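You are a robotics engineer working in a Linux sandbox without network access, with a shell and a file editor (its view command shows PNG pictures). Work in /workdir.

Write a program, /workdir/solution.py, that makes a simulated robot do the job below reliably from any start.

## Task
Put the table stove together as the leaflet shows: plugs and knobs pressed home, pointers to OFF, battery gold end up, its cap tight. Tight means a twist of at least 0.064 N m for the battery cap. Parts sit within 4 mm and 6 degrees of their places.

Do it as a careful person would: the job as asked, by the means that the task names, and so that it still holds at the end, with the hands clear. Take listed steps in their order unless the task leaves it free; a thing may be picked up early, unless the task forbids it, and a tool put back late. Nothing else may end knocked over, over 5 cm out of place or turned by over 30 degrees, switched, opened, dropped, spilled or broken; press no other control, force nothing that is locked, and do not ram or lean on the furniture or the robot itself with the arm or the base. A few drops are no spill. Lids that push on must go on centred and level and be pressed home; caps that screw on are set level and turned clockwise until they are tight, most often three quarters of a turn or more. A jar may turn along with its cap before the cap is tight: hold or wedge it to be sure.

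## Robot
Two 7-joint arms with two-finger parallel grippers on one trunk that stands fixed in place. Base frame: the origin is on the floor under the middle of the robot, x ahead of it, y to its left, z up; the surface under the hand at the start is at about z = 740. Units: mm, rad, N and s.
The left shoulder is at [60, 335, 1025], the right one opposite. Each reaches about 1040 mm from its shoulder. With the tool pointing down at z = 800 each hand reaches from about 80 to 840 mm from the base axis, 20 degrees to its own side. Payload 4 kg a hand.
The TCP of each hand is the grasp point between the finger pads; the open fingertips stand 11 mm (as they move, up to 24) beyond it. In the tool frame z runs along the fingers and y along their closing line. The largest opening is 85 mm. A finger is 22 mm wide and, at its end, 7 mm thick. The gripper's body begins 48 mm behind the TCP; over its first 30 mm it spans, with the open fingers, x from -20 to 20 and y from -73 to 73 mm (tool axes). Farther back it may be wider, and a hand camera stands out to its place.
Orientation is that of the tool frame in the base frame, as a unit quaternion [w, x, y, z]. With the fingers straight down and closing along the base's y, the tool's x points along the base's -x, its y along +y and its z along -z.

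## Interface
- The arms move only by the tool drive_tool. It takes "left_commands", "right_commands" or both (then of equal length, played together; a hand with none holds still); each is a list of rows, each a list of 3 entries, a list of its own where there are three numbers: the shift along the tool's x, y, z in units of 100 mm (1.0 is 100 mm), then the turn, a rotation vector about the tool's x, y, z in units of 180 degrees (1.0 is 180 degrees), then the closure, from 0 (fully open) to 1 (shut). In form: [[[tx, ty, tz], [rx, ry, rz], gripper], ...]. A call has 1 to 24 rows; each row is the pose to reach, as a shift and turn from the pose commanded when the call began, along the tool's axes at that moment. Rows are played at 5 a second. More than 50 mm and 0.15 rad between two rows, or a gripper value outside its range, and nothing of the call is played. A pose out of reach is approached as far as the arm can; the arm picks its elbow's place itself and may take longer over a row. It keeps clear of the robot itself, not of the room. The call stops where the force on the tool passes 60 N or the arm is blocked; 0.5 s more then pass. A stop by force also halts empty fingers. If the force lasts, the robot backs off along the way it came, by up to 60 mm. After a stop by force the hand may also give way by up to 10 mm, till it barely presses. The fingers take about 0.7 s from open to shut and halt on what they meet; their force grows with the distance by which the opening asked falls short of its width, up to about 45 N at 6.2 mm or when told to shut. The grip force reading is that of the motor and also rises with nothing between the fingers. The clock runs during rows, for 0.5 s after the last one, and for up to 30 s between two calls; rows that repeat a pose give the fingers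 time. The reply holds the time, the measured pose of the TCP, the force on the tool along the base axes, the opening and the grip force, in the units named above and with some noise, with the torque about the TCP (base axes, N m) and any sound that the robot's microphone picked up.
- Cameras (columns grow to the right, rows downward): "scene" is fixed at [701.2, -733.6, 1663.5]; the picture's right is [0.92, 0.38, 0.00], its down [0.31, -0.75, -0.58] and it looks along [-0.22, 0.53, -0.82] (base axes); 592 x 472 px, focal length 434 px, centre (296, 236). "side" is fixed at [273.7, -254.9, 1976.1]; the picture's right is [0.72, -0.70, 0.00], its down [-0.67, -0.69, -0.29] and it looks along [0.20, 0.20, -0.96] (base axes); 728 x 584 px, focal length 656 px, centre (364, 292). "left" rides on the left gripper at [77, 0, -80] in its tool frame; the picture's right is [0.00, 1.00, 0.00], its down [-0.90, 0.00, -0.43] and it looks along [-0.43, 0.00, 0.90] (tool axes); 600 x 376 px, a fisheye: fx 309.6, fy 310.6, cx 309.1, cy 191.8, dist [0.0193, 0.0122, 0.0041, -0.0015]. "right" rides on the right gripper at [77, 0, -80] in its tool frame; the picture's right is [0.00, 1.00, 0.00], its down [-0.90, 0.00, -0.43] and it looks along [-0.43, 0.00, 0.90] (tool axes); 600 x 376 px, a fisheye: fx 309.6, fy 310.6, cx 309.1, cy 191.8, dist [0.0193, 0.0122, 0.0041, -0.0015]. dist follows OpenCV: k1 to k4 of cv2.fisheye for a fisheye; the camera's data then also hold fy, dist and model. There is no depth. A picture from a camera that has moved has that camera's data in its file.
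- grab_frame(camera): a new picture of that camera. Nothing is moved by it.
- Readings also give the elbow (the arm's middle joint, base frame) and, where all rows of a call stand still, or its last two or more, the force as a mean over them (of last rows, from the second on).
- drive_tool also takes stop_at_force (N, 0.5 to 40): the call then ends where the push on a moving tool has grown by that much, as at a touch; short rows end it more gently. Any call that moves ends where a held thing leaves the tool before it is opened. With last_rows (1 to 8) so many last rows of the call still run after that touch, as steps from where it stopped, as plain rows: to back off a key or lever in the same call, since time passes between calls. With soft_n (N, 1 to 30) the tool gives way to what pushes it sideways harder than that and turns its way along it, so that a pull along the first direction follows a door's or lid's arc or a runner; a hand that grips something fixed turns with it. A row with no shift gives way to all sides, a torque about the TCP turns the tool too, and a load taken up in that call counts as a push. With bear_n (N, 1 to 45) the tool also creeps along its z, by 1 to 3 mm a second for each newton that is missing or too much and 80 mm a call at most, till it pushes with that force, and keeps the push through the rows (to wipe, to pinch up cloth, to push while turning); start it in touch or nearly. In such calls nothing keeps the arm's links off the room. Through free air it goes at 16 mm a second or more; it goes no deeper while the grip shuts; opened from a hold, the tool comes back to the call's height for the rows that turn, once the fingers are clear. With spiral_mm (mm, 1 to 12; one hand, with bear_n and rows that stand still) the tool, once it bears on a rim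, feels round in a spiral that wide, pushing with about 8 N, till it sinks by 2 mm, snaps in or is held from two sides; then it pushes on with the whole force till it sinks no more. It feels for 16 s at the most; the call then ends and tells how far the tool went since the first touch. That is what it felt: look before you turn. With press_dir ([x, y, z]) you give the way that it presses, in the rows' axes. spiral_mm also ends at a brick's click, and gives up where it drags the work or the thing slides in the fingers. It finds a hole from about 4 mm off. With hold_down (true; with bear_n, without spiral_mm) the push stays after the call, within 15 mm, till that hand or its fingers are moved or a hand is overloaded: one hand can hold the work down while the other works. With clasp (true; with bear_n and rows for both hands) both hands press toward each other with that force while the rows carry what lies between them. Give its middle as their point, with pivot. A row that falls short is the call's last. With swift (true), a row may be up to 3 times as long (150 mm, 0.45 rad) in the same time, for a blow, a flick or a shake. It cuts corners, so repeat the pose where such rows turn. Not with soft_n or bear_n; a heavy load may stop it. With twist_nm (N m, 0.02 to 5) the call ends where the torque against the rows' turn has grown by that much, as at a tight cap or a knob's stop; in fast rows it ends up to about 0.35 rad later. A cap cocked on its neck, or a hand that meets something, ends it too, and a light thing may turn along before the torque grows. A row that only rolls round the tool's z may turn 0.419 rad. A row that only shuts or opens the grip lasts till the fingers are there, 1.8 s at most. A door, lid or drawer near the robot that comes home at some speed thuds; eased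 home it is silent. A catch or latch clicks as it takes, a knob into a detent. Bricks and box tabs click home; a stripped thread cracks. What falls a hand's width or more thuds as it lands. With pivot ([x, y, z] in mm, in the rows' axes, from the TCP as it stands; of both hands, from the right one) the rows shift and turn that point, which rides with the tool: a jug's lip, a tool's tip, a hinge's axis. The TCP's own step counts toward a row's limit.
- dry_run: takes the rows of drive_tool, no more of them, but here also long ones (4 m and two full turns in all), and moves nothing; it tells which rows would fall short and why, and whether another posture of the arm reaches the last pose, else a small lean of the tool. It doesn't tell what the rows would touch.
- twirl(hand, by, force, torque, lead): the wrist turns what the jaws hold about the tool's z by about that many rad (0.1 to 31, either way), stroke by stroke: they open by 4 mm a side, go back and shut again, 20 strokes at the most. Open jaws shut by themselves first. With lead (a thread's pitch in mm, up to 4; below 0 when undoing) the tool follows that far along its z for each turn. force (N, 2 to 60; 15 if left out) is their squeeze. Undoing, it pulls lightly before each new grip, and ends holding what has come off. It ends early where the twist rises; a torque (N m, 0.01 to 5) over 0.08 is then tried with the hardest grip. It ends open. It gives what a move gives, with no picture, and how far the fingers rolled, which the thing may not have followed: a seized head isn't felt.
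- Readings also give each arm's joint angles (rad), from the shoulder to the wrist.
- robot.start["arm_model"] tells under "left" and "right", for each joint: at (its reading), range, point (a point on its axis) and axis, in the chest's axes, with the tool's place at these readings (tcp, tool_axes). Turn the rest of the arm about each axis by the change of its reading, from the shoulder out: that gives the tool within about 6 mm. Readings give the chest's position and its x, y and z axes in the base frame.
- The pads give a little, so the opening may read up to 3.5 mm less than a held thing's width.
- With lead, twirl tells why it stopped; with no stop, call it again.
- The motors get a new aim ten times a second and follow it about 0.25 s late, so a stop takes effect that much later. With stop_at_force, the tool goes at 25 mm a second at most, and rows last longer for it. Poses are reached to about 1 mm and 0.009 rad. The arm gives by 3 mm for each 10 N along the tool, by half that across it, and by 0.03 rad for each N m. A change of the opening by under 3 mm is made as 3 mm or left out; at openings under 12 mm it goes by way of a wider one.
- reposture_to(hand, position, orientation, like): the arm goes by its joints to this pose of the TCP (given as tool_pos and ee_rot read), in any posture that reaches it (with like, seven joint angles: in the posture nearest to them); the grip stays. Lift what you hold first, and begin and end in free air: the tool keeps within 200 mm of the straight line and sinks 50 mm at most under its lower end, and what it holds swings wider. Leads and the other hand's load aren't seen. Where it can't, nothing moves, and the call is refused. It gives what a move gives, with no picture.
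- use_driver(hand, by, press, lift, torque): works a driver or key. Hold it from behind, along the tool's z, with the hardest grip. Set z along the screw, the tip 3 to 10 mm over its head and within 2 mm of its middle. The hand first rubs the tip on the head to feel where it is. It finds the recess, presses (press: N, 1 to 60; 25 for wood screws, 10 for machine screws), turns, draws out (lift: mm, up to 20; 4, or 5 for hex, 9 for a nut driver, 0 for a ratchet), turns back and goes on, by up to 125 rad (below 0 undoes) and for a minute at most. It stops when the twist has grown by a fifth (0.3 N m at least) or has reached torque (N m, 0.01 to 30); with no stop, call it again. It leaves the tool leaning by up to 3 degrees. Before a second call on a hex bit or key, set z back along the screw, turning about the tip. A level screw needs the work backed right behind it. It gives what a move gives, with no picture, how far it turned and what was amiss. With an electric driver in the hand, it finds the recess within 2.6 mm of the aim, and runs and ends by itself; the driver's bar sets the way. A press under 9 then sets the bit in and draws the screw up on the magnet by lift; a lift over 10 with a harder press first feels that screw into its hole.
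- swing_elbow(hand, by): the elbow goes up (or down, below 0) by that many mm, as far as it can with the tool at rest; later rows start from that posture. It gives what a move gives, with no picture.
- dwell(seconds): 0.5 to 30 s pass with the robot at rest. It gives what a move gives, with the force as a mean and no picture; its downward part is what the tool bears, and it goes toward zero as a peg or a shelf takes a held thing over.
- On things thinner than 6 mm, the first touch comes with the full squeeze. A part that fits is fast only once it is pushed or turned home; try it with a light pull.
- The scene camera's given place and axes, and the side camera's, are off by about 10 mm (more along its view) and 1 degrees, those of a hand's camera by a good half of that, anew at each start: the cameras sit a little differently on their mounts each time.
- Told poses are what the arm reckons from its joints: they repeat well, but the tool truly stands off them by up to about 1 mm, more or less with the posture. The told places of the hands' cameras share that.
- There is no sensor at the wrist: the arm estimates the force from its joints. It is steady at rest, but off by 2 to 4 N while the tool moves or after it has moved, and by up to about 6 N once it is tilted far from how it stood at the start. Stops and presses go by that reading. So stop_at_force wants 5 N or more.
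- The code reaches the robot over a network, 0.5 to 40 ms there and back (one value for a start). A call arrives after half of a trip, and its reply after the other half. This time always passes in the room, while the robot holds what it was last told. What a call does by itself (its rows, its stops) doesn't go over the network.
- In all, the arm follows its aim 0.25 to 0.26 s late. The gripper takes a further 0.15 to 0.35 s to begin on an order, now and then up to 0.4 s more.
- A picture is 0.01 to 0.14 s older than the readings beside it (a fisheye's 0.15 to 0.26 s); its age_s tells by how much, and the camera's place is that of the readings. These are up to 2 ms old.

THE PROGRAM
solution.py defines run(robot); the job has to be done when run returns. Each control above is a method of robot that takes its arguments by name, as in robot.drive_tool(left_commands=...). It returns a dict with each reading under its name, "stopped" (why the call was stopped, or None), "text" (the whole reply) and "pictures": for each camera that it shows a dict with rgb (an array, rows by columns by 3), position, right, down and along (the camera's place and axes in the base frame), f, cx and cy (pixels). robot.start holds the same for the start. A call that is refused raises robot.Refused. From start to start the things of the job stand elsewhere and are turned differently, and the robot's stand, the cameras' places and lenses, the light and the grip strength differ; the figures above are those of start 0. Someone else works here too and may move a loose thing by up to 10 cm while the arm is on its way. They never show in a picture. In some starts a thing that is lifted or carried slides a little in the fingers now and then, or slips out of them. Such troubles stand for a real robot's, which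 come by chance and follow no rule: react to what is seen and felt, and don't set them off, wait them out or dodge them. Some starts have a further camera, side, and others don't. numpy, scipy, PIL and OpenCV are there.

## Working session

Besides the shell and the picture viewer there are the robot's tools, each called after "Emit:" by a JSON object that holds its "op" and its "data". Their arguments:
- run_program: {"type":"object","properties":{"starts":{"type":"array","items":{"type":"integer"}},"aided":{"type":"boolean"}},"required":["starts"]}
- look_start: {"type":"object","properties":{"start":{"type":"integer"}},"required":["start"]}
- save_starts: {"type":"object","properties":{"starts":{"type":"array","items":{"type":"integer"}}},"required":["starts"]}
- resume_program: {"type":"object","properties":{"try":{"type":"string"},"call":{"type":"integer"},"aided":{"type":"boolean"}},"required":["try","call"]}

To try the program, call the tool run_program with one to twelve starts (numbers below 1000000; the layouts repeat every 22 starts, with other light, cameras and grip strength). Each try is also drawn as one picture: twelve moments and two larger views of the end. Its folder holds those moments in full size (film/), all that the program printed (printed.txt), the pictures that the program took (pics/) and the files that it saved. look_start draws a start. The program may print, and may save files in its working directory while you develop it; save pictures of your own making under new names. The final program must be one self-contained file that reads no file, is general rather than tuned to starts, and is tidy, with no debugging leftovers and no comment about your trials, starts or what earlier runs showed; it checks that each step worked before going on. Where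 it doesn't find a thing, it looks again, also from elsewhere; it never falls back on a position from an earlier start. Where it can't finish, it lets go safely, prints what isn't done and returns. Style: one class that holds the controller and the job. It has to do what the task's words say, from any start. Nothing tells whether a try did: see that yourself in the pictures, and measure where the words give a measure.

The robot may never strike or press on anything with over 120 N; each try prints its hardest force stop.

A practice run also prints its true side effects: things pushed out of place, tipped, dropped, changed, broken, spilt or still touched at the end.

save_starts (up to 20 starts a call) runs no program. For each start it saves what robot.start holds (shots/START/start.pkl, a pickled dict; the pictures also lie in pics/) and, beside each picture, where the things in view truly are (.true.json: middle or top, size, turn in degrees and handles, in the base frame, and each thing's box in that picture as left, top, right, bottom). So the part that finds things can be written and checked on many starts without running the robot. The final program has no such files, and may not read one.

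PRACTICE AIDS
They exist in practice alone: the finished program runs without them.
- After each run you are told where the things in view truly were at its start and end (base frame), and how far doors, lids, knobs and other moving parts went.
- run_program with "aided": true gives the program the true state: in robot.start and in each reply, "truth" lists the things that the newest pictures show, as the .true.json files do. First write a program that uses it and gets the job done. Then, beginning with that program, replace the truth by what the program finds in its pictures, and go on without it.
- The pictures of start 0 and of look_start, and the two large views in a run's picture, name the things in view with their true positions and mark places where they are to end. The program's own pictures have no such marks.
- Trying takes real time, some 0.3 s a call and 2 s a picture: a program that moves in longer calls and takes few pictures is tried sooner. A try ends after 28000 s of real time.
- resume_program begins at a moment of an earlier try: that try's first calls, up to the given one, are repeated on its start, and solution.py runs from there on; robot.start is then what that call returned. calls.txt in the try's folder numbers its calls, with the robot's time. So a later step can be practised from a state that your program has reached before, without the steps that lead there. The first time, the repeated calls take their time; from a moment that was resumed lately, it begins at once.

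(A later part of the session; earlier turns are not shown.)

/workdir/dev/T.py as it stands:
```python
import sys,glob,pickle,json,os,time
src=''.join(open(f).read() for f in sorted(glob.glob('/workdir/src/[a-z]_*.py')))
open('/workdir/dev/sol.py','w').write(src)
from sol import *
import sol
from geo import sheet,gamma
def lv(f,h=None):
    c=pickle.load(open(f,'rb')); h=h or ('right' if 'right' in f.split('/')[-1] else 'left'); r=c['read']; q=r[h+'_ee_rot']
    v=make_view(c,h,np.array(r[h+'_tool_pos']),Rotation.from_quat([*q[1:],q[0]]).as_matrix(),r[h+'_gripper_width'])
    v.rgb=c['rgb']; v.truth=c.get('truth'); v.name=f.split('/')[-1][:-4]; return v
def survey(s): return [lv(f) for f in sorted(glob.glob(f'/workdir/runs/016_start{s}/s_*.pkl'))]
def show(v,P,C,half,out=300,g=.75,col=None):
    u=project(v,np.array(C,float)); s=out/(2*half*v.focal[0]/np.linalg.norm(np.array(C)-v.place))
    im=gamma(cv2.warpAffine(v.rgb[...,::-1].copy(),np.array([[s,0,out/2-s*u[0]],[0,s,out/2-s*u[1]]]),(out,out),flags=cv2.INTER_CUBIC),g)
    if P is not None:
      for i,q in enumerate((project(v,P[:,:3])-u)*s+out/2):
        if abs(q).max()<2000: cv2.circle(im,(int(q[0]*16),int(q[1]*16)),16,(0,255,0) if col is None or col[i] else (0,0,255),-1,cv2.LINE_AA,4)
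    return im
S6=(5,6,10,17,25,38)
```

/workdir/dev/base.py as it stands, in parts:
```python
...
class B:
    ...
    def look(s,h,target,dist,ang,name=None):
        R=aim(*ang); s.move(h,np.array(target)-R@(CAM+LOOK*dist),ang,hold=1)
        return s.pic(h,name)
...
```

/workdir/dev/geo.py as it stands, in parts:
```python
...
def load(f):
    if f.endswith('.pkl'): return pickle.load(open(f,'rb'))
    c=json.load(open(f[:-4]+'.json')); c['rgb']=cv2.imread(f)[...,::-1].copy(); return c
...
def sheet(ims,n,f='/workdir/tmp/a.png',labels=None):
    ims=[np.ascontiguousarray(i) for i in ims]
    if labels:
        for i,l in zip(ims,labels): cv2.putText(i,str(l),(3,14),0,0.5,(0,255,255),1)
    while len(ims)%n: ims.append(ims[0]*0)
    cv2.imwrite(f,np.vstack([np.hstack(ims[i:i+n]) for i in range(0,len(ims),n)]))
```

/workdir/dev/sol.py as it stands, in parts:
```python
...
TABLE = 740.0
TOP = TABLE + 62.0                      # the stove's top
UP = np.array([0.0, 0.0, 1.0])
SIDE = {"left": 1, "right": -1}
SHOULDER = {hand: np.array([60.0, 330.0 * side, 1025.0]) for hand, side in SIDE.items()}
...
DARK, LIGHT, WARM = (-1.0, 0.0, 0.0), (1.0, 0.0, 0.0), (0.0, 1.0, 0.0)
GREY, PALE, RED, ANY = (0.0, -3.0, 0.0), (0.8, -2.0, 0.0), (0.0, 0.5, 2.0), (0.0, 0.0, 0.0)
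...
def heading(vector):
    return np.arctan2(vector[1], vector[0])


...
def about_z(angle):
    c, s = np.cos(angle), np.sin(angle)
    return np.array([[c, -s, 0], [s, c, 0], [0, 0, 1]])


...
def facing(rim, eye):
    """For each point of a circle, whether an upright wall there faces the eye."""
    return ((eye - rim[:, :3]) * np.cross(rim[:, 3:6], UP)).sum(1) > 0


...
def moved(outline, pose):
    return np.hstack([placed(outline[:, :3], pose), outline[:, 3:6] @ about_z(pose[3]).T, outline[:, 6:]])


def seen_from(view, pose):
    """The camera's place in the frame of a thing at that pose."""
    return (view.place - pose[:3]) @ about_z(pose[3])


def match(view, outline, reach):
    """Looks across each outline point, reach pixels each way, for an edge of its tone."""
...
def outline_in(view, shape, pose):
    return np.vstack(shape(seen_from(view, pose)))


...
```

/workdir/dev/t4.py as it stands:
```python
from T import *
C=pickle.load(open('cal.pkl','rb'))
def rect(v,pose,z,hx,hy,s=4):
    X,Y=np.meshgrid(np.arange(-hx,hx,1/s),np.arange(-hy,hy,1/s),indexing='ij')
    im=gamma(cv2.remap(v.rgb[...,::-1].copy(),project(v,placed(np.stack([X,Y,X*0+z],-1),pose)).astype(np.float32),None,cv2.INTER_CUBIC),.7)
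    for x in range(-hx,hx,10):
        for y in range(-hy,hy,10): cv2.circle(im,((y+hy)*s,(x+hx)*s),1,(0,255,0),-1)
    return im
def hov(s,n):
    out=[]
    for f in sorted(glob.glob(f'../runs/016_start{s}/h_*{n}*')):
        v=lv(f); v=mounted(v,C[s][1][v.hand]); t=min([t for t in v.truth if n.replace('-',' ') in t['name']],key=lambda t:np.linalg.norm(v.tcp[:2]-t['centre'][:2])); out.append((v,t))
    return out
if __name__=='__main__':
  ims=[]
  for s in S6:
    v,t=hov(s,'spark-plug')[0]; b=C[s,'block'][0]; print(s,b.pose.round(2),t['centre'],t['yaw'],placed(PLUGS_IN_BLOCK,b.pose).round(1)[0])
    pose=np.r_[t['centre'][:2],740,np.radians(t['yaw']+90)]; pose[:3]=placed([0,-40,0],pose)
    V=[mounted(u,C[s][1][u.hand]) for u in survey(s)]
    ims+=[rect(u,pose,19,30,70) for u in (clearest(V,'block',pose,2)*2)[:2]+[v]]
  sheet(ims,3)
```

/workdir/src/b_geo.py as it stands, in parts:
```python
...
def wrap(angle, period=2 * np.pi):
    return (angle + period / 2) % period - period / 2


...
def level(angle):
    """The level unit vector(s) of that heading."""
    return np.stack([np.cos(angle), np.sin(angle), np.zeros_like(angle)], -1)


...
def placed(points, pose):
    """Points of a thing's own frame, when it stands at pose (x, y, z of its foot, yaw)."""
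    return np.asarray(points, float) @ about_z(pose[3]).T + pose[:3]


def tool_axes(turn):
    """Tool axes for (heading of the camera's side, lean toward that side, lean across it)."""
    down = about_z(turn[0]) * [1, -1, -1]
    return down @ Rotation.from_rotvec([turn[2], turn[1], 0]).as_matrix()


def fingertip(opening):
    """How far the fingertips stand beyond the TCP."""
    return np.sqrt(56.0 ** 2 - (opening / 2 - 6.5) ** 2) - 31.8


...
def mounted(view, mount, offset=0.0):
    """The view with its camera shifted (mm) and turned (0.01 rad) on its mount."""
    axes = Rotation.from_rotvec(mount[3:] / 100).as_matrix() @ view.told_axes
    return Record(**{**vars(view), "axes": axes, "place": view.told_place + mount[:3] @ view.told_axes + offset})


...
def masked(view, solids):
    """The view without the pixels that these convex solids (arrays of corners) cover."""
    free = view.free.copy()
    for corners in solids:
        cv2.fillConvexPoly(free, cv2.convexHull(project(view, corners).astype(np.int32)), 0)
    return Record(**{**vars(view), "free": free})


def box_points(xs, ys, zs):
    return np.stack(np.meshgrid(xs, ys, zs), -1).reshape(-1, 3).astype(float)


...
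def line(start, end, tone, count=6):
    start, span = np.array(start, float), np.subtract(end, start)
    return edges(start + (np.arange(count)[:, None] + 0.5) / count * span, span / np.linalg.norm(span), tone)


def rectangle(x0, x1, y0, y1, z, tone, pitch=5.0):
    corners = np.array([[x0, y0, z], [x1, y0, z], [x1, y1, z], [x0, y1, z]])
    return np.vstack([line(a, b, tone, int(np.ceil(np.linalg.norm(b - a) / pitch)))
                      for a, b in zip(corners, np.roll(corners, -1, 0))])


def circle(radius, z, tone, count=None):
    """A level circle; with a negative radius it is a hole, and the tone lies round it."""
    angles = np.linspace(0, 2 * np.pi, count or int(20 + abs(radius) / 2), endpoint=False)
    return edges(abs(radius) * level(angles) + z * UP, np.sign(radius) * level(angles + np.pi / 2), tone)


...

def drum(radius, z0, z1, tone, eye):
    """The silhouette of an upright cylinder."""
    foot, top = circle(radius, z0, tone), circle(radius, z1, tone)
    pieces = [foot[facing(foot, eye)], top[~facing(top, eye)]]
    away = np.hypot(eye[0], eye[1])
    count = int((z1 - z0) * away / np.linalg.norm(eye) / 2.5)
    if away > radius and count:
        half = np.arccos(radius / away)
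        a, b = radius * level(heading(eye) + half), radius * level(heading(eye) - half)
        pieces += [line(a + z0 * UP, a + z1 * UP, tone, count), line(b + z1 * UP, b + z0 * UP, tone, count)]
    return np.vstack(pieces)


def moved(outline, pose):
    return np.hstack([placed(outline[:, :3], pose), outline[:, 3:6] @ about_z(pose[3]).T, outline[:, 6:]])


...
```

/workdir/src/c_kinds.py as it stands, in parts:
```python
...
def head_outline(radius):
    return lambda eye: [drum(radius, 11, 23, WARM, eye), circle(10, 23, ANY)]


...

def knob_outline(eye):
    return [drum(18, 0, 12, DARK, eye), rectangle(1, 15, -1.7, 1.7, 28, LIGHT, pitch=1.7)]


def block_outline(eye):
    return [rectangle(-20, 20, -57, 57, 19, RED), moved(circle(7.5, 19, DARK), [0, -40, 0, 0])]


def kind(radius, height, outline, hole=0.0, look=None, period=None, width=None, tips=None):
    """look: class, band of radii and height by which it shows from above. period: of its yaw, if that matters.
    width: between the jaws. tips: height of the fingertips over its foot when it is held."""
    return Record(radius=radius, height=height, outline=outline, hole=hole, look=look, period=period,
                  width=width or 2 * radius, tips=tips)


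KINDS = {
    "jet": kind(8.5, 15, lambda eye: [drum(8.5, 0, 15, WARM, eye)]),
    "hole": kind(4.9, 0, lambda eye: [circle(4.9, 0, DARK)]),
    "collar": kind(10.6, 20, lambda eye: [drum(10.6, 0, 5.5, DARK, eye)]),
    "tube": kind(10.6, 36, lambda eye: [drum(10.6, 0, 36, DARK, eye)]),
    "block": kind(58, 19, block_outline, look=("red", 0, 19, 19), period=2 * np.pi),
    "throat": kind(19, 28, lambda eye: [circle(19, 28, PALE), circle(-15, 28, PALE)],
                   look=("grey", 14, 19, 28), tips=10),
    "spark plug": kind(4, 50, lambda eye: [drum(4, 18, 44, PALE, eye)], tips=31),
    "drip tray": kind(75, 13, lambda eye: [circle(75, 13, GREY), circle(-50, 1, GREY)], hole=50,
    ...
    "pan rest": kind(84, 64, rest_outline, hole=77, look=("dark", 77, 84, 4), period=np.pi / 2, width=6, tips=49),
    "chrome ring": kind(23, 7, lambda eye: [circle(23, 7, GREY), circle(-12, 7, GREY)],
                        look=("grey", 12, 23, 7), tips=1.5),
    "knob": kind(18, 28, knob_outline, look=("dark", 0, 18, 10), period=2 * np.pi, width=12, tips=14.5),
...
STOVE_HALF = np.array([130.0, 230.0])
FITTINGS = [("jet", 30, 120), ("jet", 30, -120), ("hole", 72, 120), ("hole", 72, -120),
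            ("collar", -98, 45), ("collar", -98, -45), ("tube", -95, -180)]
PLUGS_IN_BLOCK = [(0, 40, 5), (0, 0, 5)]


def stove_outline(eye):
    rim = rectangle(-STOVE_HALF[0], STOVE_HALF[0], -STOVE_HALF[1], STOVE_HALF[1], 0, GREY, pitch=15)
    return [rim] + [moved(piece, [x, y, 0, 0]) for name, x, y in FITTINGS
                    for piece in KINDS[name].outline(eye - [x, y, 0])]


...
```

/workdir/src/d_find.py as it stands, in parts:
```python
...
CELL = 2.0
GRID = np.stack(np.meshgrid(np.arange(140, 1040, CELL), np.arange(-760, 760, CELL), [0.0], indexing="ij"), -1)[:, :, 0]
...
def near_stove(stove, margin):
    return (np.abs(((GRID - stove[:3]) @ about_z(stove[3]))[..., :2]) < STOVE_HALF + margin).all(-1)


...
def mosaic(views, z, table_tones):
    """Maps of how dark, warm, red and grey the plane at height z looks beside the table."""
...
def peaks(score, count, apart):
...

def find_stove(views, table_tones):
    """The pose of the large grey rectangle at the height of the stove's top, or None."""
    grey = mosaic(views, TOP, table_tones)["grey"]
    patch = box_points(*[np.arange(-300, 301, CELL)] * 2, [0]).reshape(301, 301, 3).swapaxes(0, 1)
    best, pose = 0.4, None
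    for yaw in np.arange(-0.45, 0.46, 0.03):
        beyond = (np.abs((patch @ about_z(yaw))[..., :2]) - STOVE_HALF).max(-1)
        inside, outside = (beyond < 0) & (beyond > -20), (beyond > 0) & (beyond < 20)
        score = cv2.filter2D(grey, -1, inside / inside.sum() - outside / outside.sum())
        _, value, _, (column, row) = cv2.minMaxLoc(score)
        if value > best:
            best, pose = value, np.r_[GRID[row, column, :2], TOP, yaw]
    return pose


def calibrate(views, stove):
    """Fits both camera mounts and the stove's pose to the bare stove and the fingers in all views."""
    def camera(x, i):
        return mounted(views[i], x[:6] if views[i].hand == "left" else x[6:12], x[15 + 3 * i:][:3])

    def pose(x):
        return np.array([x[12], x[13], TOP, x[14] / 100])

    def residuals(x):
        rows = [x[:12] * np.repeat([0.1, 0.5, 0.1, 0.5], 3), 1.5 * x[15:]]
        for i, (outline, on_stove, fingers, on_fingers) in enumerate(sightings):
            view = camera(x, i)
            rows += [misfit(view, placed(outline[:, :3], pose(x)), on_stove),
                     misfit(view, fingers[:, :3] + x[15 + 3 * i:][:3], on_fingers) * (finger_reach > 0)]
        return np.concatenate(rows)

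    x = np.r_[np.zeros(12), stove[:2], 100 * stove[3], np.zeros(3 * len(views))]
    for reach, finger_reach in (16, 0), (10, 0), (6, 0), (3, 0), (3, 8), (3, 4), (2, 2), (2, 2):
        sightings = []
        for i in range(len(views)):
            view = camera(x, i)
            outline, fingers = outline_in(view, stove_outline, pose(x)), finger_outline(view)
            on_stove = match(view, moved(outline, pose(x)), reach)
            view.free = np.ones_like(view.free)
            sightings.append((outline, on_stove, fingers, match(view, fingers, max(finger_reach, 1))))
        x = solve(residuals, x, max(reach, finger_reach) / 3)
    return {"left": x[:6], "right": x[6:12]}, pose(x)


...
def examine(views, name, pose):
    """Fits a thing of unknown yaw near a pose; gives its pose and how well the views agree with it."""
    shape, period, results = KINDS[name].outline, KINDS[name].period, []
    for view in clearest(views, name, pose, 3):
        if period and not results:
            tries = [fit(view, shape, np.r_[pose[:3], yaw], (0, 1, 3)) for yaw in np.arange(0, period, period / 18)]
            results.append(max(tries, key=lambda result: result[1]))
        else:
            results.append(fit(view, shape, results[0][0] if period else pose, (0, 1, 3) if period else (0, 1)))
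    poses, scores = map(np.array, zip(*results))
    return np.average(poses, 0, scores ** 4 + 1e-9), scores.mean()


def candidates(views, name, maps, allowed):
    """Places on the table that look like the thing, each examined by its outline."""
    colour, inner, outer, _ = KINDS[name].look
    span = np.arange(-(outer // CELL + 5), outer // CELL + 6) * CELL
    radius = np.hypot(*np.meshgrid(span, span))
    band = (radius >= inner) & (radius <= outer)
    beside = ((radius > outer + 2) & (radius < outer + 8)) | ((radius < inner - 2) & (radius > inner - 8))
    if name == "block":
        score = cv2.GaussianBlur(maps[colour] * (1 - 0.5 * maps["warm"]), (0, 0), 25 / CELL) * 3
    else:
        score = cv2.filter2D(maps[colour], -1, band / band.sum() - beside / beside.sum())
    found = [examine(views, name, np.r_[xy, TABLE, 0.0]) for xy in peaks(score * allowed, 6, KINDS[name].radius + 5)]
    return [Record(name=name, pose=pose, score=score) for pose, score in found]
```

View /workdir/tmp/a.png

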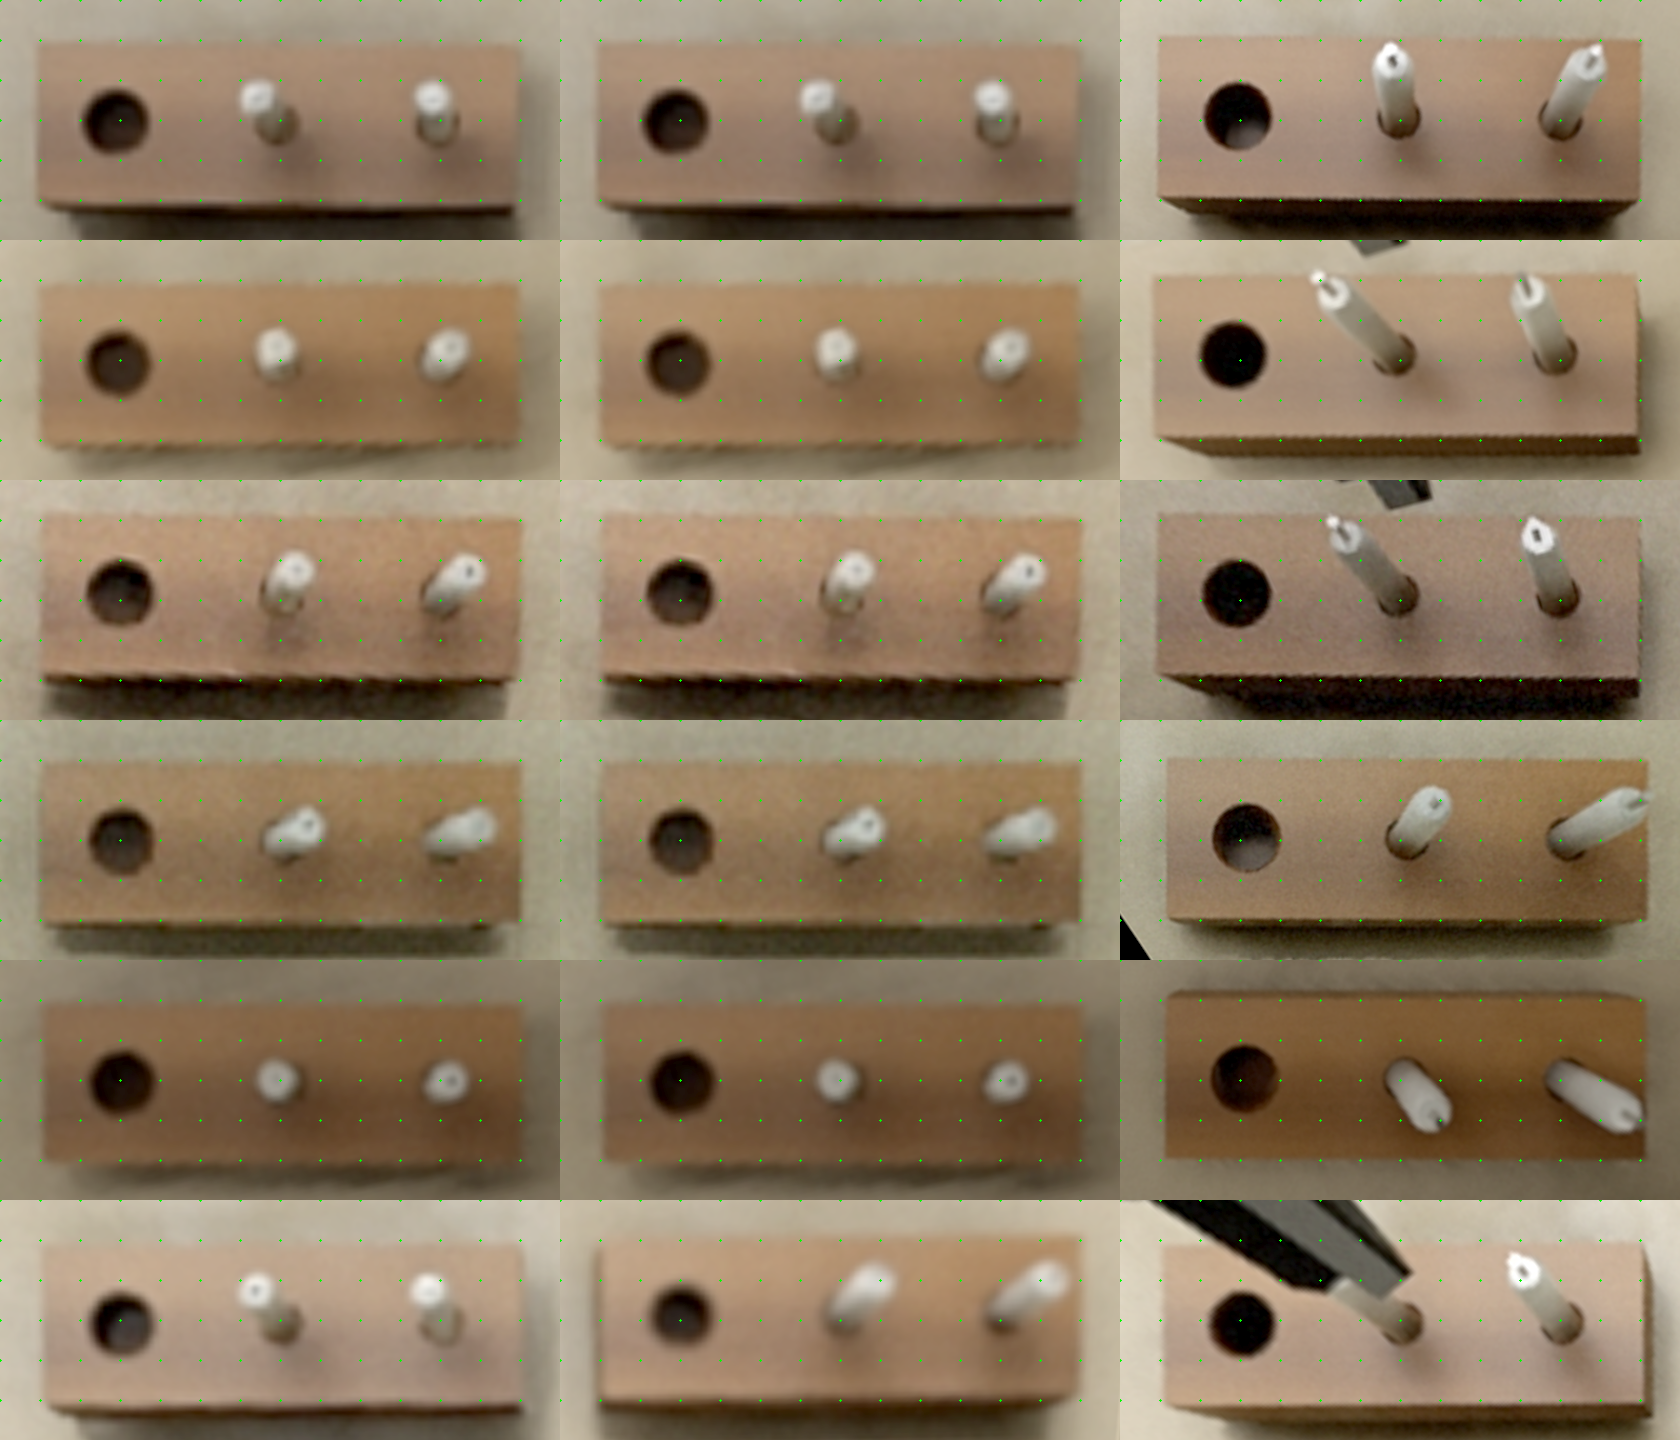

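```bash
cd /workdir/dev && cat > t5.py <<'EOF'
from t4 import *
np.set_printoptions(suppress=True,linewidth=200)
NM={'burner-throat':'throat','drip-tray':'drip tray','big-burner-head':'big head','small-burner-head':'small head','big-burner-cap':'big cap','small-burner-cap':'small cap','simmer-cap':'simmer cap','round-pan-rest':'pan rest','chrome-knob-ring':'chrome ring','ignition-battery':'battery','spark-plug':'spark plug'}
ims=[]
for fn,n in NM.items():
    E=[];D=[];SC=[];W=[]
    for s in S6:
        for j,(v,t) in enumerate(hov(s,fn)):
            p0=np.r_[t['centre'][:2],t['foot_top_z'][0],np.radians(t['yaw'])]; sh=KINDS[n].outline
            p,sc=fit(v,sh,p0); e=p[:3]-p0[:3]; E.append(e@about_z(heading(v.tool[:,0]))); SC.append(sc)
            d=[];w=[]
            for o in sh(seen_from(v,p)):
                m=match(v,moved(o,p),3); k=np.linalg.norm(v.place-p[:3])/310; f=facing(o,seen_from(v,p))
                for sel in (f,~f):
                    q=sel&(m.weight>.3); d.append(-np.median(m.offset[q])*k if q.any() else np.nan); w.append(m.weight[sel&m.visible].mean())
            D.append(d);W.append(w)
            if j==0 and n in('chrome ring','spark plug','simmer cap','big head'): o=moved(outline_in(v,sh,p),p); ims.append(show(v,o,p[:3]+[0,0,KINDS[n].height/2],max(25,KINDS[n].radius+8),270,col=match(v,o,2).weight>.5))
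    print(n,'err',np.mean(E,0)[:2].round(1),np.std(E,0)[:2].round(1),'score %.2f %.2f'%(min(SC),np.mean(SC)),'outward(near,far)',np.nanmedian(D,0).round(1),'w',np.nanmean(W,0).round(1))
sheet(ims,6)
EOF
python t5.py 2>/dev/null
```

```text
throat err [-0. -0.] [0.7 1.1] score 0.67 0.72 outward(near,far) [-0.2 -0.2 -0.4 -1. ] w [1.  1.  1.  0.9]
drip tray err [0.  0.2] [1. 1.] score 0.75 0.89 outward(near,far) [ 0.1  0.  -0.4 -0.1] w [1. 1. 1. 1.]
big head err [-0.7  0.5] [0.8 1.2] score 0.45 0.58 outward(near,far) [0.1 0.1 1.6 0.6] w [1.  0.9 0.7 1. ]
small head err [0.2 0.4] [0.8 0.9] score 0.51 0.68 outward(near,far) [-0.6 -0.   0.8  0.3] w [1.  1.  0.9 1. ]
big cap err [0.9 0.6] [1.  1.3] score 0.58 0.77 outward(near,far) [-0.5 -0.1] w [0.8 1. ]
small cap err [-0.2 -0. ] [0.5 0.5] score 0.67 0.80 outward(near,far) [-0.3 -0.1] w [0.9 1. ]
simmer cap err [0.2 0.5] [0.7 0.6] score 0.88 0.93 outward(near,far) [-0.1 -0. ] w [1. 1.]
pan rest err [0.6 0. ] [1.3 0.7] score 0.63 0.69 outward(near,far) [ nan -0.6 -0.1  0.2  0.5 -0.4] w [nan 0.9 0.9 0.9 0.9 0.9]
chrome ring err [0.6 0.2] [1.6 0.7] score 0.29 0.45 outward(near,far) [-0.  -1.7  0.2  0.8] w [0.9 0.7 0.8 1. ]
battery err [-0.3  0.2] [0.7 0.6] score 0.79 0.89 outward(near,far) [-0.1 -0.2] w [1. 1.]
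spark plug err [-1.1 -0.2] [2.  0.6] score 0.39 0.60 outward(near,far) [-0.   0.1] w [0.9 0.8]
```

View /workdir/tmp/a.png

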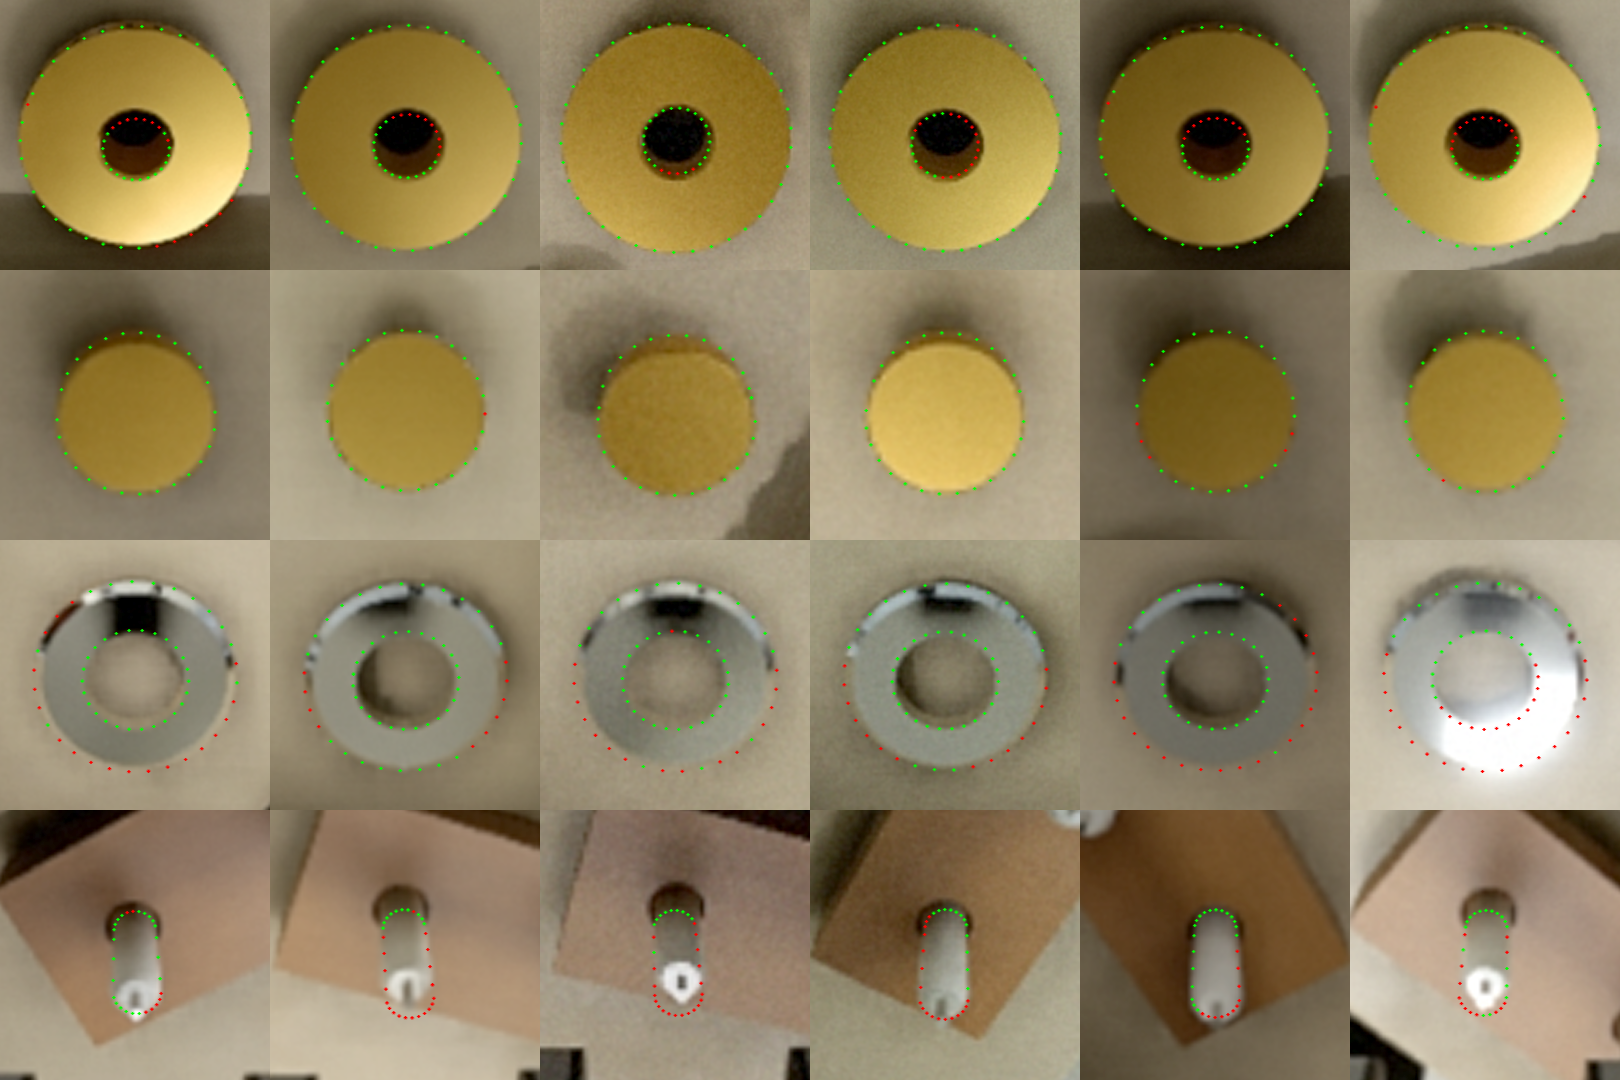

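```bash
cd /workdir/src && python - <<'EOF'
s=open('c_kinds.py').read()
s=s.replace("circle(10, 23, ANY)]","circle(11, 23, DARK)]")
s=s.replace("[rectangle(-20, 20, -57, 57, 19, RED), moved(circle(7.5, 19, DARK), [0, -40, 0, 0])]","[rectangle(-20, 20, -60, 60, 20, ANY, pitch=7), moved(circle(8.2, 20, DARK), [0, -40, 0, 0])]")
s=s.replace('kind(58, 19, block_outline, look=("red", 0, 19, 19)','kind(63, 20, block_outline, look=("red", 0, 20, 20)')
s=s.replace("[circle(19, 28, PALE), circle(-15, 28, PALE)]","[circle(18.8, 28, ANY), circle(-15.6, 28, PALE)]")
s=s.replace("[drum(4, 18, 44, PALE, eye)]","[circle(3.9, 43, LIGHT), flanks(4, 26, 42, ANY, eye)]")
s=s.replace('''lambda eye: [circle(23, 7, GREY), circle(-12, 7, GREY)],
                        look''','''ring_outline, look''').replace('("grey", 12, 23, 7), tips=1.5','("grey", 12, 22, 7), tips=0.5')
s=s.replace('''def knob_outline''','''def ring_outline(eye):
    top = circle(21.2, 7, GREY)
    return [top[~facing(top, eye + 0.4 * eye[2] * np.cross(top[:, 3:6], UP) * 0)], circle(-11.5, 7, GREY)]


def knob_outline''').replace(" + 0.4 * eye[2] * np.cross(top[:, 3:6], UP) * 0","")
open('c_kinds.py','w').write(s)
s=open('b_geo.py').read()
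a=s.index("def drum("); b=s.index("def moved(")
s=s[:a]+'''def flanks(radius, z0, z1, tone, eye):
    """The two straight sides of an upright cylinder's silhouette."""
    away = np.hypot(eye[0], eye[1])
    count = int((z1 - z0) * away / np.linalg.norm(eye) / 2) if away > radius else 0
    half = np.arccos(radius / max(away, radius))
    a, b = radius * level(heading(eye) + half), radius * level(heading(eye) - half)
    return np.vstack([line(a + z0 * UP, a + z1 * UP, tone, count), line(b + z1 * UP, b + z0 * UP, tone, count)])


def drum(radius, z0, z1, tone, eye):
    """The silhouette of an upright cylinder."""
    foot, top = circle(radius, z0, tone), circle(radius, z1, tone)
    return np.vstack([foot[facing(foot, eye)], top[~facing(top, eye)], flanks(radius, z0, z1, tone, eye)])


'''+s[b:]
s=s.replace("def circle(radius, z, tone, count=None)","def circle(radius, z, tone)").replace("count or int(20","int(20")
open('b_geo.py','w').write(s)
s=open('d_find.py').read()
a=s.index("def find_stove("); b=s.index("def calibrate(")
s=s[:a]+'''def find_rectangle(shade, half, z, yaws):
    """The pose at which a rectangle stands out best in a map, and how well (up to 1)."""
    span = np.arange(-half.sum(), half.sum() + 1, CELL)
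    patch = np.stack(np.meshgrid(span, span, indexing="ij"), -1)
    results = []
    for yaw in yaws:
        beyond = (np.abs(patch @ about_z(yaw)[:2, :2]) - half).max(-1)
        inside, outside = (beyond < 0) & (beyond > -14), (beyond > 0) & (beyond < 14)
        score = cv2.filter2D(shade, -1, inside / inside.sum() - outside / outside.sum())
        _, best, _, (column, row) = cv2.minMaxLoc(score)
        results.append((np.r_[GRID[row, column, :2], z, yaw], best))
    return max(results, key=lambda result: result[1])


'''+s[b:]
a=s.index("def candidates(")
s=s[:a]+'''def candidates(views, name, maps, allowed):
    """Places on the table that look like the thing, each examined by its outline."""
    colour, inner, outer, _ = KINDS[name].look
    if name == "block":
        poses = [find_rectangle(maps[colour] * allowed, BLOCK_HALF, TABLE, np.arange(0, np.pi, 0.1))[0]]
    else:
        span = np.arange(-(outer // CELL + 5), outer // CELL + 6) * CELL
        radius = np.hypot(*np.meshgrid(span, span))
        band = (radius >= inner) & (radius <= outer)
        beside = ((radius > outer + 2) & (radius < outer + 8)) | ((radius < inner - 2) & (radius > inner - 8))
        score = cv2.filter2D(maps[colour], -1, band / band.sum() - beside / beside.sum())
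        poses = [np.r_[xy, TABLE, 0.0] for xy in peaks(score * allowed, 7, outer + 5)]
    found = [examine(views, name, pose) for pose in poses]
    return [Record(name=name, pose=pose, score=score, mounted=False) for pose, score in found]


def overlap(a, b):
    """Whether two things on the table would stand in each other."""
    small, large = sorted((a, b), key=lambda thing: KINDS[thing.name].radius)
    offset, radius = (small.pose - large.pose)[:3] @ about_z(large.pose[3]), KINDS[small.name].radius
    if large.name == "block":
        return np.linalg.norm(np.maximum(np.abs(offset[:2]) - BLOCK_HALF, 0)) < radius - 3
    radius = BLOCK_HALF[0] if small.name == "block" else radius
    return KINDS[large.name].hole - radius + 3 < np.hypot(*offset[:2]) < KINDS[large.name].radius + radius - 5


def find_things(views, table_tones, names, known, allowed):
    """Looks on the table for one thing for each name given, apart from the things already known."""
    maps, options, wanted, found = {}, [], list(names), []
    for name in dict.fromkeys(names):
        z = 9 * round(KINDS[name].look[3] / 9)
        if z not in maps:
            maps[z] = mosaic(views, TABLE + z, table_tones)
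        options += candidates(views, name, maps[z], allowed)
    for option in sorted(options, key=lambda thing: -thing.score - 0.002 * KINDS[thing.name].radius):
        if option.score > 0.5 and option.name in wanted and not any(overlap(option, other) for other in known + found):
            wanted.remove(option.name)
            found.append(option)
    return found


def leaflet_heights(views, table_tones, stove):
    """The leaflet leans behind the stove: a ramp that rises from the near edge of its pale sheet."""
    offset = GRID - stove[:3]
    behind = (offset[..., 0] > STOVE_HALF[0] + 70) & (np.abs(offset[..., 1]) < 480)
    pale = ((cv2.blur(mosaic(views, TABLE, table_tones)["grey"], (3, 3)) > 0.5) & behind).astype(np.uint8)
    sheet = cv2.morphologyEx(cv2.morphologyEx(pale, cv2.MORPH_CLOSE, np.ones((1, 15))), cv2.MORPH_OPEN, np.ones((3, 90)))
    return TABLE + np.minimum(2.0 * CELL * np.maximum.accumulate(sheet, 0).cumsum(0), 300)
'''
s=s.replace("np.r_[pose[:3], yaw], (0, 1, 3)) for yaw in np.arange(0, period, period / 18)]","pose + [0, 0, 0, k * period / 18], (0, 1, 3)) for k in range(18)]")
open('d_find.py','w').write(s)
s=open('c_kinds.py').read()
s=s.replace("PLUGS_IN_BLOCK","BLOCK_HALF = np.array([20.0, 60.0])\nPLUGS_IN_BLOCK")
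s=s.replace('''def stove_outline''','''def step(name, x, y, seat, entry, onto):
    """seat: height of the part's foot over the stove's top when it is home. entry: where it first meets its seat."""
    return Record(name=name, place=np.array([x, y, seat], float), entry=TOP + entry, onto=onto)


LEAFLET = [
    step("throat", 30, 120, 0, 15, "jet"), step("throat", 30, -120, 0, 15, "jet"),
    step("spark plug", 72, -120, -18, 0, "hole"), step("spark plug", 72, 120, -18, 0, "hole"),
    step("drip tray", 30, 120, 0, 4, "throat"), step("drip tray", 30, -120, 0, 4, "throat"),
    step("big head", 30, 120, 17, 28, "throat"), step("small head", 30, -120, 17, 28, "throat"),
    step("big cap", 30, 120, 34, 40, "big head"), step("small cap", 30, -120, 34, 40, "small head"),
    step("simmer cap", 30, 120, 37, 47, "big cap"),
    step("pan rest", 30, 120, 0, 13, "big cap"), step("pan rest", 30, -120, 0, 13, "small cap"),
    step("chrome ring", -98, -45, 0, 5.5, "collar"), step("chrome ring", -98, 45, 0, 5.5, "collar"),
    step("knob", -98, 45, 7, 20, "collar"), step("knob", -98, -45, 7, 20, "collar"),
    step("battery", -95, -180, -18, 36, "tube"),
    step("battery cap", -95, -180, 30, 36, "tube"),
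]


def stove_outline''')
open('c_kinds.py','w').write(s)
EOF
cat > e_plan.py <<'EOF'


# ---------------------------------------------------------------- choosing grips

def cells(points):
    index = np.rint((points[..., :2] - GRID[0, 0, :2]) / CELL).astype(int)
    return np.clip(index[..., 0], 0, GRID.shape[0] - 1), np.clip(index[..., 1], 0, GRID.shape[1] - 1)


def slab(x, y, z, pitch=CELL):
    """Points that fill a box, given by its three ranges."""
    return box_points(*[np.linspace(low, high, int(np.ceil((high - low) / pitch)) + 1) for low, high in (x, y, z)])


def top_points(name):
    """Points that cover a thing as it is seen from above."""
    shape = KINDS[name]
    if name == "block":
        return slab((-20, 20), (-60, 60), (20, 20), 1.4)
    points = slab((-shape.radius, shape.radius), (-shape.radius, shape.radius), (shape.height, shape.height), 1.4)
    radius = np.hypot(points[:, 0], points[:, 1])
    solid = radius >= shape.hole
    if name == "pan rest":
        prongs = (np.abs(np.abs(points[:, 0]) - np.abs(points[:, 1])) < 4.5) & (radius > 38)
        points[~prongs, 2] = 7
        solid |= prongs
    return points[solid & (radius <= shape.radius)]


def height_map(ground, stove, things):
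    """The height of whatever stands within 2 mm of each cell of the grid."""
    heights = np.where(near_stove(stove, 0), TOP, ground).astype(np.float32)
    inlet = placed(slab((25, 85), (-258, -230), (-20, -20), 1.4), stove)
    for points in [inlet] + [placed(top_points(thing.name), thing.pose) for thing in things]:
        np.maximum.at(heights, cells(points), points[:, 2])
    return cv2.dilate(heights, np.ones((3, 3)))


def hand_points(opening):
    """Points on the underside of the fingers, their links, the body, the camera and the forearm."""
    inner, tip = opening / 2, fingertip(opening)
    half = np.vstack([slab((-11, 11), (inner, inner + 7), (tip, tip), 3),
                      slab((-11, 11), (inner, inner + 14), (tip - 36, tip - 6), 5),
                      slab((-20, 20), (inner, inner + 24), (tip - 36, tip - 36), 5),
                      slab((-20, 20), (0, 66 + opening / 11), (-48, -48), 5),
                      slab((-40, 40), (0, 45), (-70, -70), 6), slab((40, 108), (0, 28), (-64, -64), 6)])
    forearm = [circle(55, z, ANY)[:, :3] for z in range(-110, -320, -40)]
    return np.vstack([half, half * [1, -1, 1], *forearm])


def wrist_from_shoulder(hand, tcp, turn):
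    return tcp - 309.5 * tool_axes(turn)[:, 2] - SHOULDER[hand]


def strain(hand, tcp, turn):
    """A cost for nearing the limits of the arm's reach or of its wrist; infinite beyond them."""
    wrist = wrist_from_shoulder(hand, tcp, turn)
    twist = abs(wrap(turn[0] - heading(wrist)))
    near, far = np.linalg.norm(wrist), np.linalg.norm(wrist + max(TOP + 100 - tcp[2], 0) * UP)
    if twist > 2.6 or near < 262 or far > 722 or tcp[1] * SIDE[hand] < -400:
        return np.inf
    return 0.05 * twist + max(twist - 2.1, 0) + max(320 - near, far - 670, 0) / 60


def crowding(layers, points, tcp, turn):
    """A cost for how near the hand comes to things, by height maps with ever wider margins."""
    points = points @ tool_axes(turn).T + tcp
    index, cost = cells(points), 0.0
    floor = TOP if points[:, 2].min() > TOP - 2 else TABLE
    for heights, weight in zip(layers, (20.0, 1.5, 0.5)):
        under = heights[index]
        depth = np.where(under > floor, under + 2 - points[:, 2], 0).max()
        cost += weight * (depth > 0) * (1 + depth / 50)
    return cost


def with_margins(heights):
    return [heights] + [cv2.dilate(heights, cv2.getStructuringElement(cv2.MORPH_ELLIPSE, (n, n))) for n in (5, 11)]


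def grips(name):
    """Ways to hold a part: the lean, and the TCP's place from its foot in axes that head with the camera."""
    shape = KINDS[name]
    holds = {"drip tray": [((0, -71), 0.35), ((0, 71), -0.35)], "pan rest": [((-50, 0), 0.0)]}.get(name, [((0, 0), 0.0)])
    for pitch in (0, 0.1, -0.1, 0.2, -0.2, 0.3, -0.3, 0.4, -0.4, 0.5, 0.6, 0.7):
        for xy, roll in holds:
            along = tool_axes((0, pitch, roll))[:, 2]
            tips = max(shape.tips, 11 * abs(np.sin(pitch)) + 0.5)
            middle = min(max(shape.height - tips, 0) / 2, 8)
            offset = np.r_[xy, tips] + [np.tan(pitch) * middle, 0, 0] - along * fingertip(shape.width)
            yield Record(lean=(pitch, roll), offset=offset, cost=abs(pitch) * (4 + 6 * abs(pitch)))


def stance(grip, foot, bearing):
    """The TCP and turn for a part with its foot at that place."""
    return foot[:3] + about_z(bearing) @ grip.offset, np.array([bearing, *grip.lean])


def bearings(name, yaw):
    """Headings that the camera's side can have on a part, in groups that hold it alike."""
    if name == "knob":
        return [[yaw], [yaw + np.pi]]
    if name == "pan rest":
        return [yaw + np.pi / 4 + np.arange(4) * np.pi / 2]
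    return [np.arange(24) * np.pi / 12]


def jaws(name):
    """The openings with which a part is approached and let go."""
    width = KINDS[name].width
    return {"drip tray": (14, 13), "pan rest": (24, 18)}.get(name, (min(width + 14, 85), width + 9))


def best_stance(hand, grip, foot, headings, layers, points):
    options = []
    for bearing in headings:
        tcp, turn = stance(grip, foot, bearing)
        cost = strain(hand, tcp, turn)
        options.append((cost + crowding(layers, points, tcp, turn) if cost < np.inf else cost, bearing))
    return min(options)


def plan_grip(part, seat, heights, busy_hand):
    """The hand, grip and headings that take a part and set it on its seat with the most room to spare."""
    layers, best = with_margins(heights), Record(cost=np.inf)
    taking, leaving = [hand_points(opening) for opening in jaws(part.name)]
    for grip in grips(part.name):
        for hand in SIDE:
            for here, there in zip(bearings(part.name, part.pose[3]), bearings(part.name, seat[3])):
                cost = grip.cost + 0.3 * (hand != busy_hand)
                if cost < best.cost:
                    take_cost, take = best_stance(hand, grip, part.pose, here, layers, taking)
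                    leave_cost, leave = best_stance(hand, grip, seat, there, layers, leaving)
                    if cost + take_cost + leave_cost < best.cost:
                        best = Record(hand=hand, lean=grip.lean, offset=grip.offset, take=take, leave=leave,
                                      cost=cost + take_cost + leave_cost)
    return best
EOF
cd ../dev && cat > t6.py <<'EOF'
from T import *
np.set_printoptions(suppress=True,linewidth=200)
C=pickle.load(open('cal.pkl','rb')); ims=[]
for s in S6:
    tt,M,st=C[s]; box=placed(box_points([-130,130],[-230,230],[-62,0]),st); V=[masked(mounted(v,M[v.hand]),[box]) for v in survey(s)]
    t=time.time(); ground=leaflet_heights(V,tt,st); names=[a.name for a in LEAFLET if a.name!='spark plug']+['block']
    P=find_things(V,tt,names,[],~near_stove(st,5)&(ground==TABLE)); print(s,len(P),len(names),[(p.name,round(p.score,2)) for p in P if p.score<.75],round(time.time()-t,1))
    b=[p for p in P if p.name=='block'][0]; P+=[Record(name='spark plug',pose=np.r_[q,0],mounted=False) for q in placed(PLUGS_IN_BLOCK,b.pose)]
    P+=[Record(name=n,pose=np.r_[placed([x,y,0],st),0],mounted=True) for n,x,y in FITTINGS]
    H=height_map(ground,st,P); ims.append(cv2.applyColorMap(np.clip((H-740)*2.5,0,255).astype(np.uint8),cv2.COLORMAP_TURBO)[::-1,::-1]); h='right'; t=time.time(); o=[]
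    for a in LEAFLET:
        seat=np.r_[placed(a.place,st),st[3]]; p=min([p for p in P if p.name==a.name and not p.mounted],key=lambda p:np.linalg.norm(p.pose[:2]-seat[:2]))
        g=plan_grip(p,seat+[0,0,20*(a.name=='battery'),0],height_map(ground,st,[q for q in P if q is not p and np.hypot(*(q.pose-seat)[:2])>5]),h); h=g.hand; p.pose=seat; p.mounted=True
        if g.cost>.9: o.append('%s %s %.1f c%.1f'%(a.name,h[0],g.lean[0],g.cost))
    print('   ',o,round(time.time()-t,1))
sheet(ims,2)
EOF
python t6.py; python t5.py 2>/dev/null | grep -E "throat|ring|plug|head"
```

```text
5 18 18 [] 4.4
    ['throat l 0.1 c1.3', 'throat r 0.2 c1.7', 'spark plug l 0.0 c1.0', 'simmer cap l 0.1 c1.3', 'battery r 0.1 c1.1', 'battery cap r 0.2 c1.7'] 0.7
6 18 18 [] 4.4
    ['throat l 0.2 c1.7', 'throat r 0.1 c1.0', 'spark plug l 0.0 c1.0', 'big head l 0.1 c1.3', 'small head r 0.2 c1.9', 'big cap l 0.1 c1.3', 'small cap r 0.3 c2.6', 'simmer cap r 0.3 c2.3'] 0.7
10 18 18 [('throat', np.float64(0.71))] 4.5
    ['big head r 0.3 c2.4', 'big cap l 0.1 c1.0', 'knob l 0.0 c1.3', 'battery cap r 0.2 c1.3'] 0.6
17 18 18 [('chrome ring', np.float64(0.71)), ('throat', np.float64(0.64))] 4.4
    ['throat l 0.2 c1.7', 'throat r 0.4 c3.5', 'big head l 0.2 c1.7', 'small head l 0.4 c3.3', 'small cap r 0.1 c1.2', 'simmer cap r 0.2 c1.7', 'battery cap r 0.2 c1.5'] 0.7
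25 18 18 [('throat', np.float64(0.71))] 4.4
    ['throat l 0.1 c1.3', 'throat r 0.1 c1.2', 'small head r 0.3 c2.9', 'big cap l 0.4 c3.6', 'simmer cap l 0.3 c2.3', 'knob l 0.0 c2.6', 'battery cap l 0.2 c1.7'] 0.7
38 18 18 [('throat', np.float64(0.68)), ('throat', np.float64(0.64))] 4.5
    ['throat l 0.1 c1.4', 'throat r 0.1 c1.0', 'spark plug l 0.0 c1.0', 'small head r 0.1 c1.3', 'simmer cap l 0.3 c2.4', 'knob l 0.0 c1.0', 'battery cap r -0.1 c2.1'] 0.7
throat err [0.  0.1] [0.8 1.2] score 0.65 0.89 outward(near,far) [-0.1  0.   0.1 -0.2] w [1.  1.  1.  0.9]
big head err [-0.3  0.5] [0.8 1.1] score 0.55 0.69 outward(near,far) [-0.7  0.   0.4  0.2] w [1.  0.9 1.  1. ]
small head err [0.2 0.3] [0.5 0.7] score 0.66 0.73 outward(near,far) [-0.8 -0.1  0.2  0.2] w [1. 1. 1. 1.]
chrome ring err [0.3 0.3] [1.6 0.6] score 0.44 0.77 outward(near,far) [ nan -0.3 -0.1  0.1] w [nan 0.9 0.8 1. ]
spark plug err [ 0.6 -0.1] [1.1 0.6] score 0.00 0.49 outward(near,far) [ 0.2 -0.1  nan -0.1] w [0.7 1.  nan 1. ]
```

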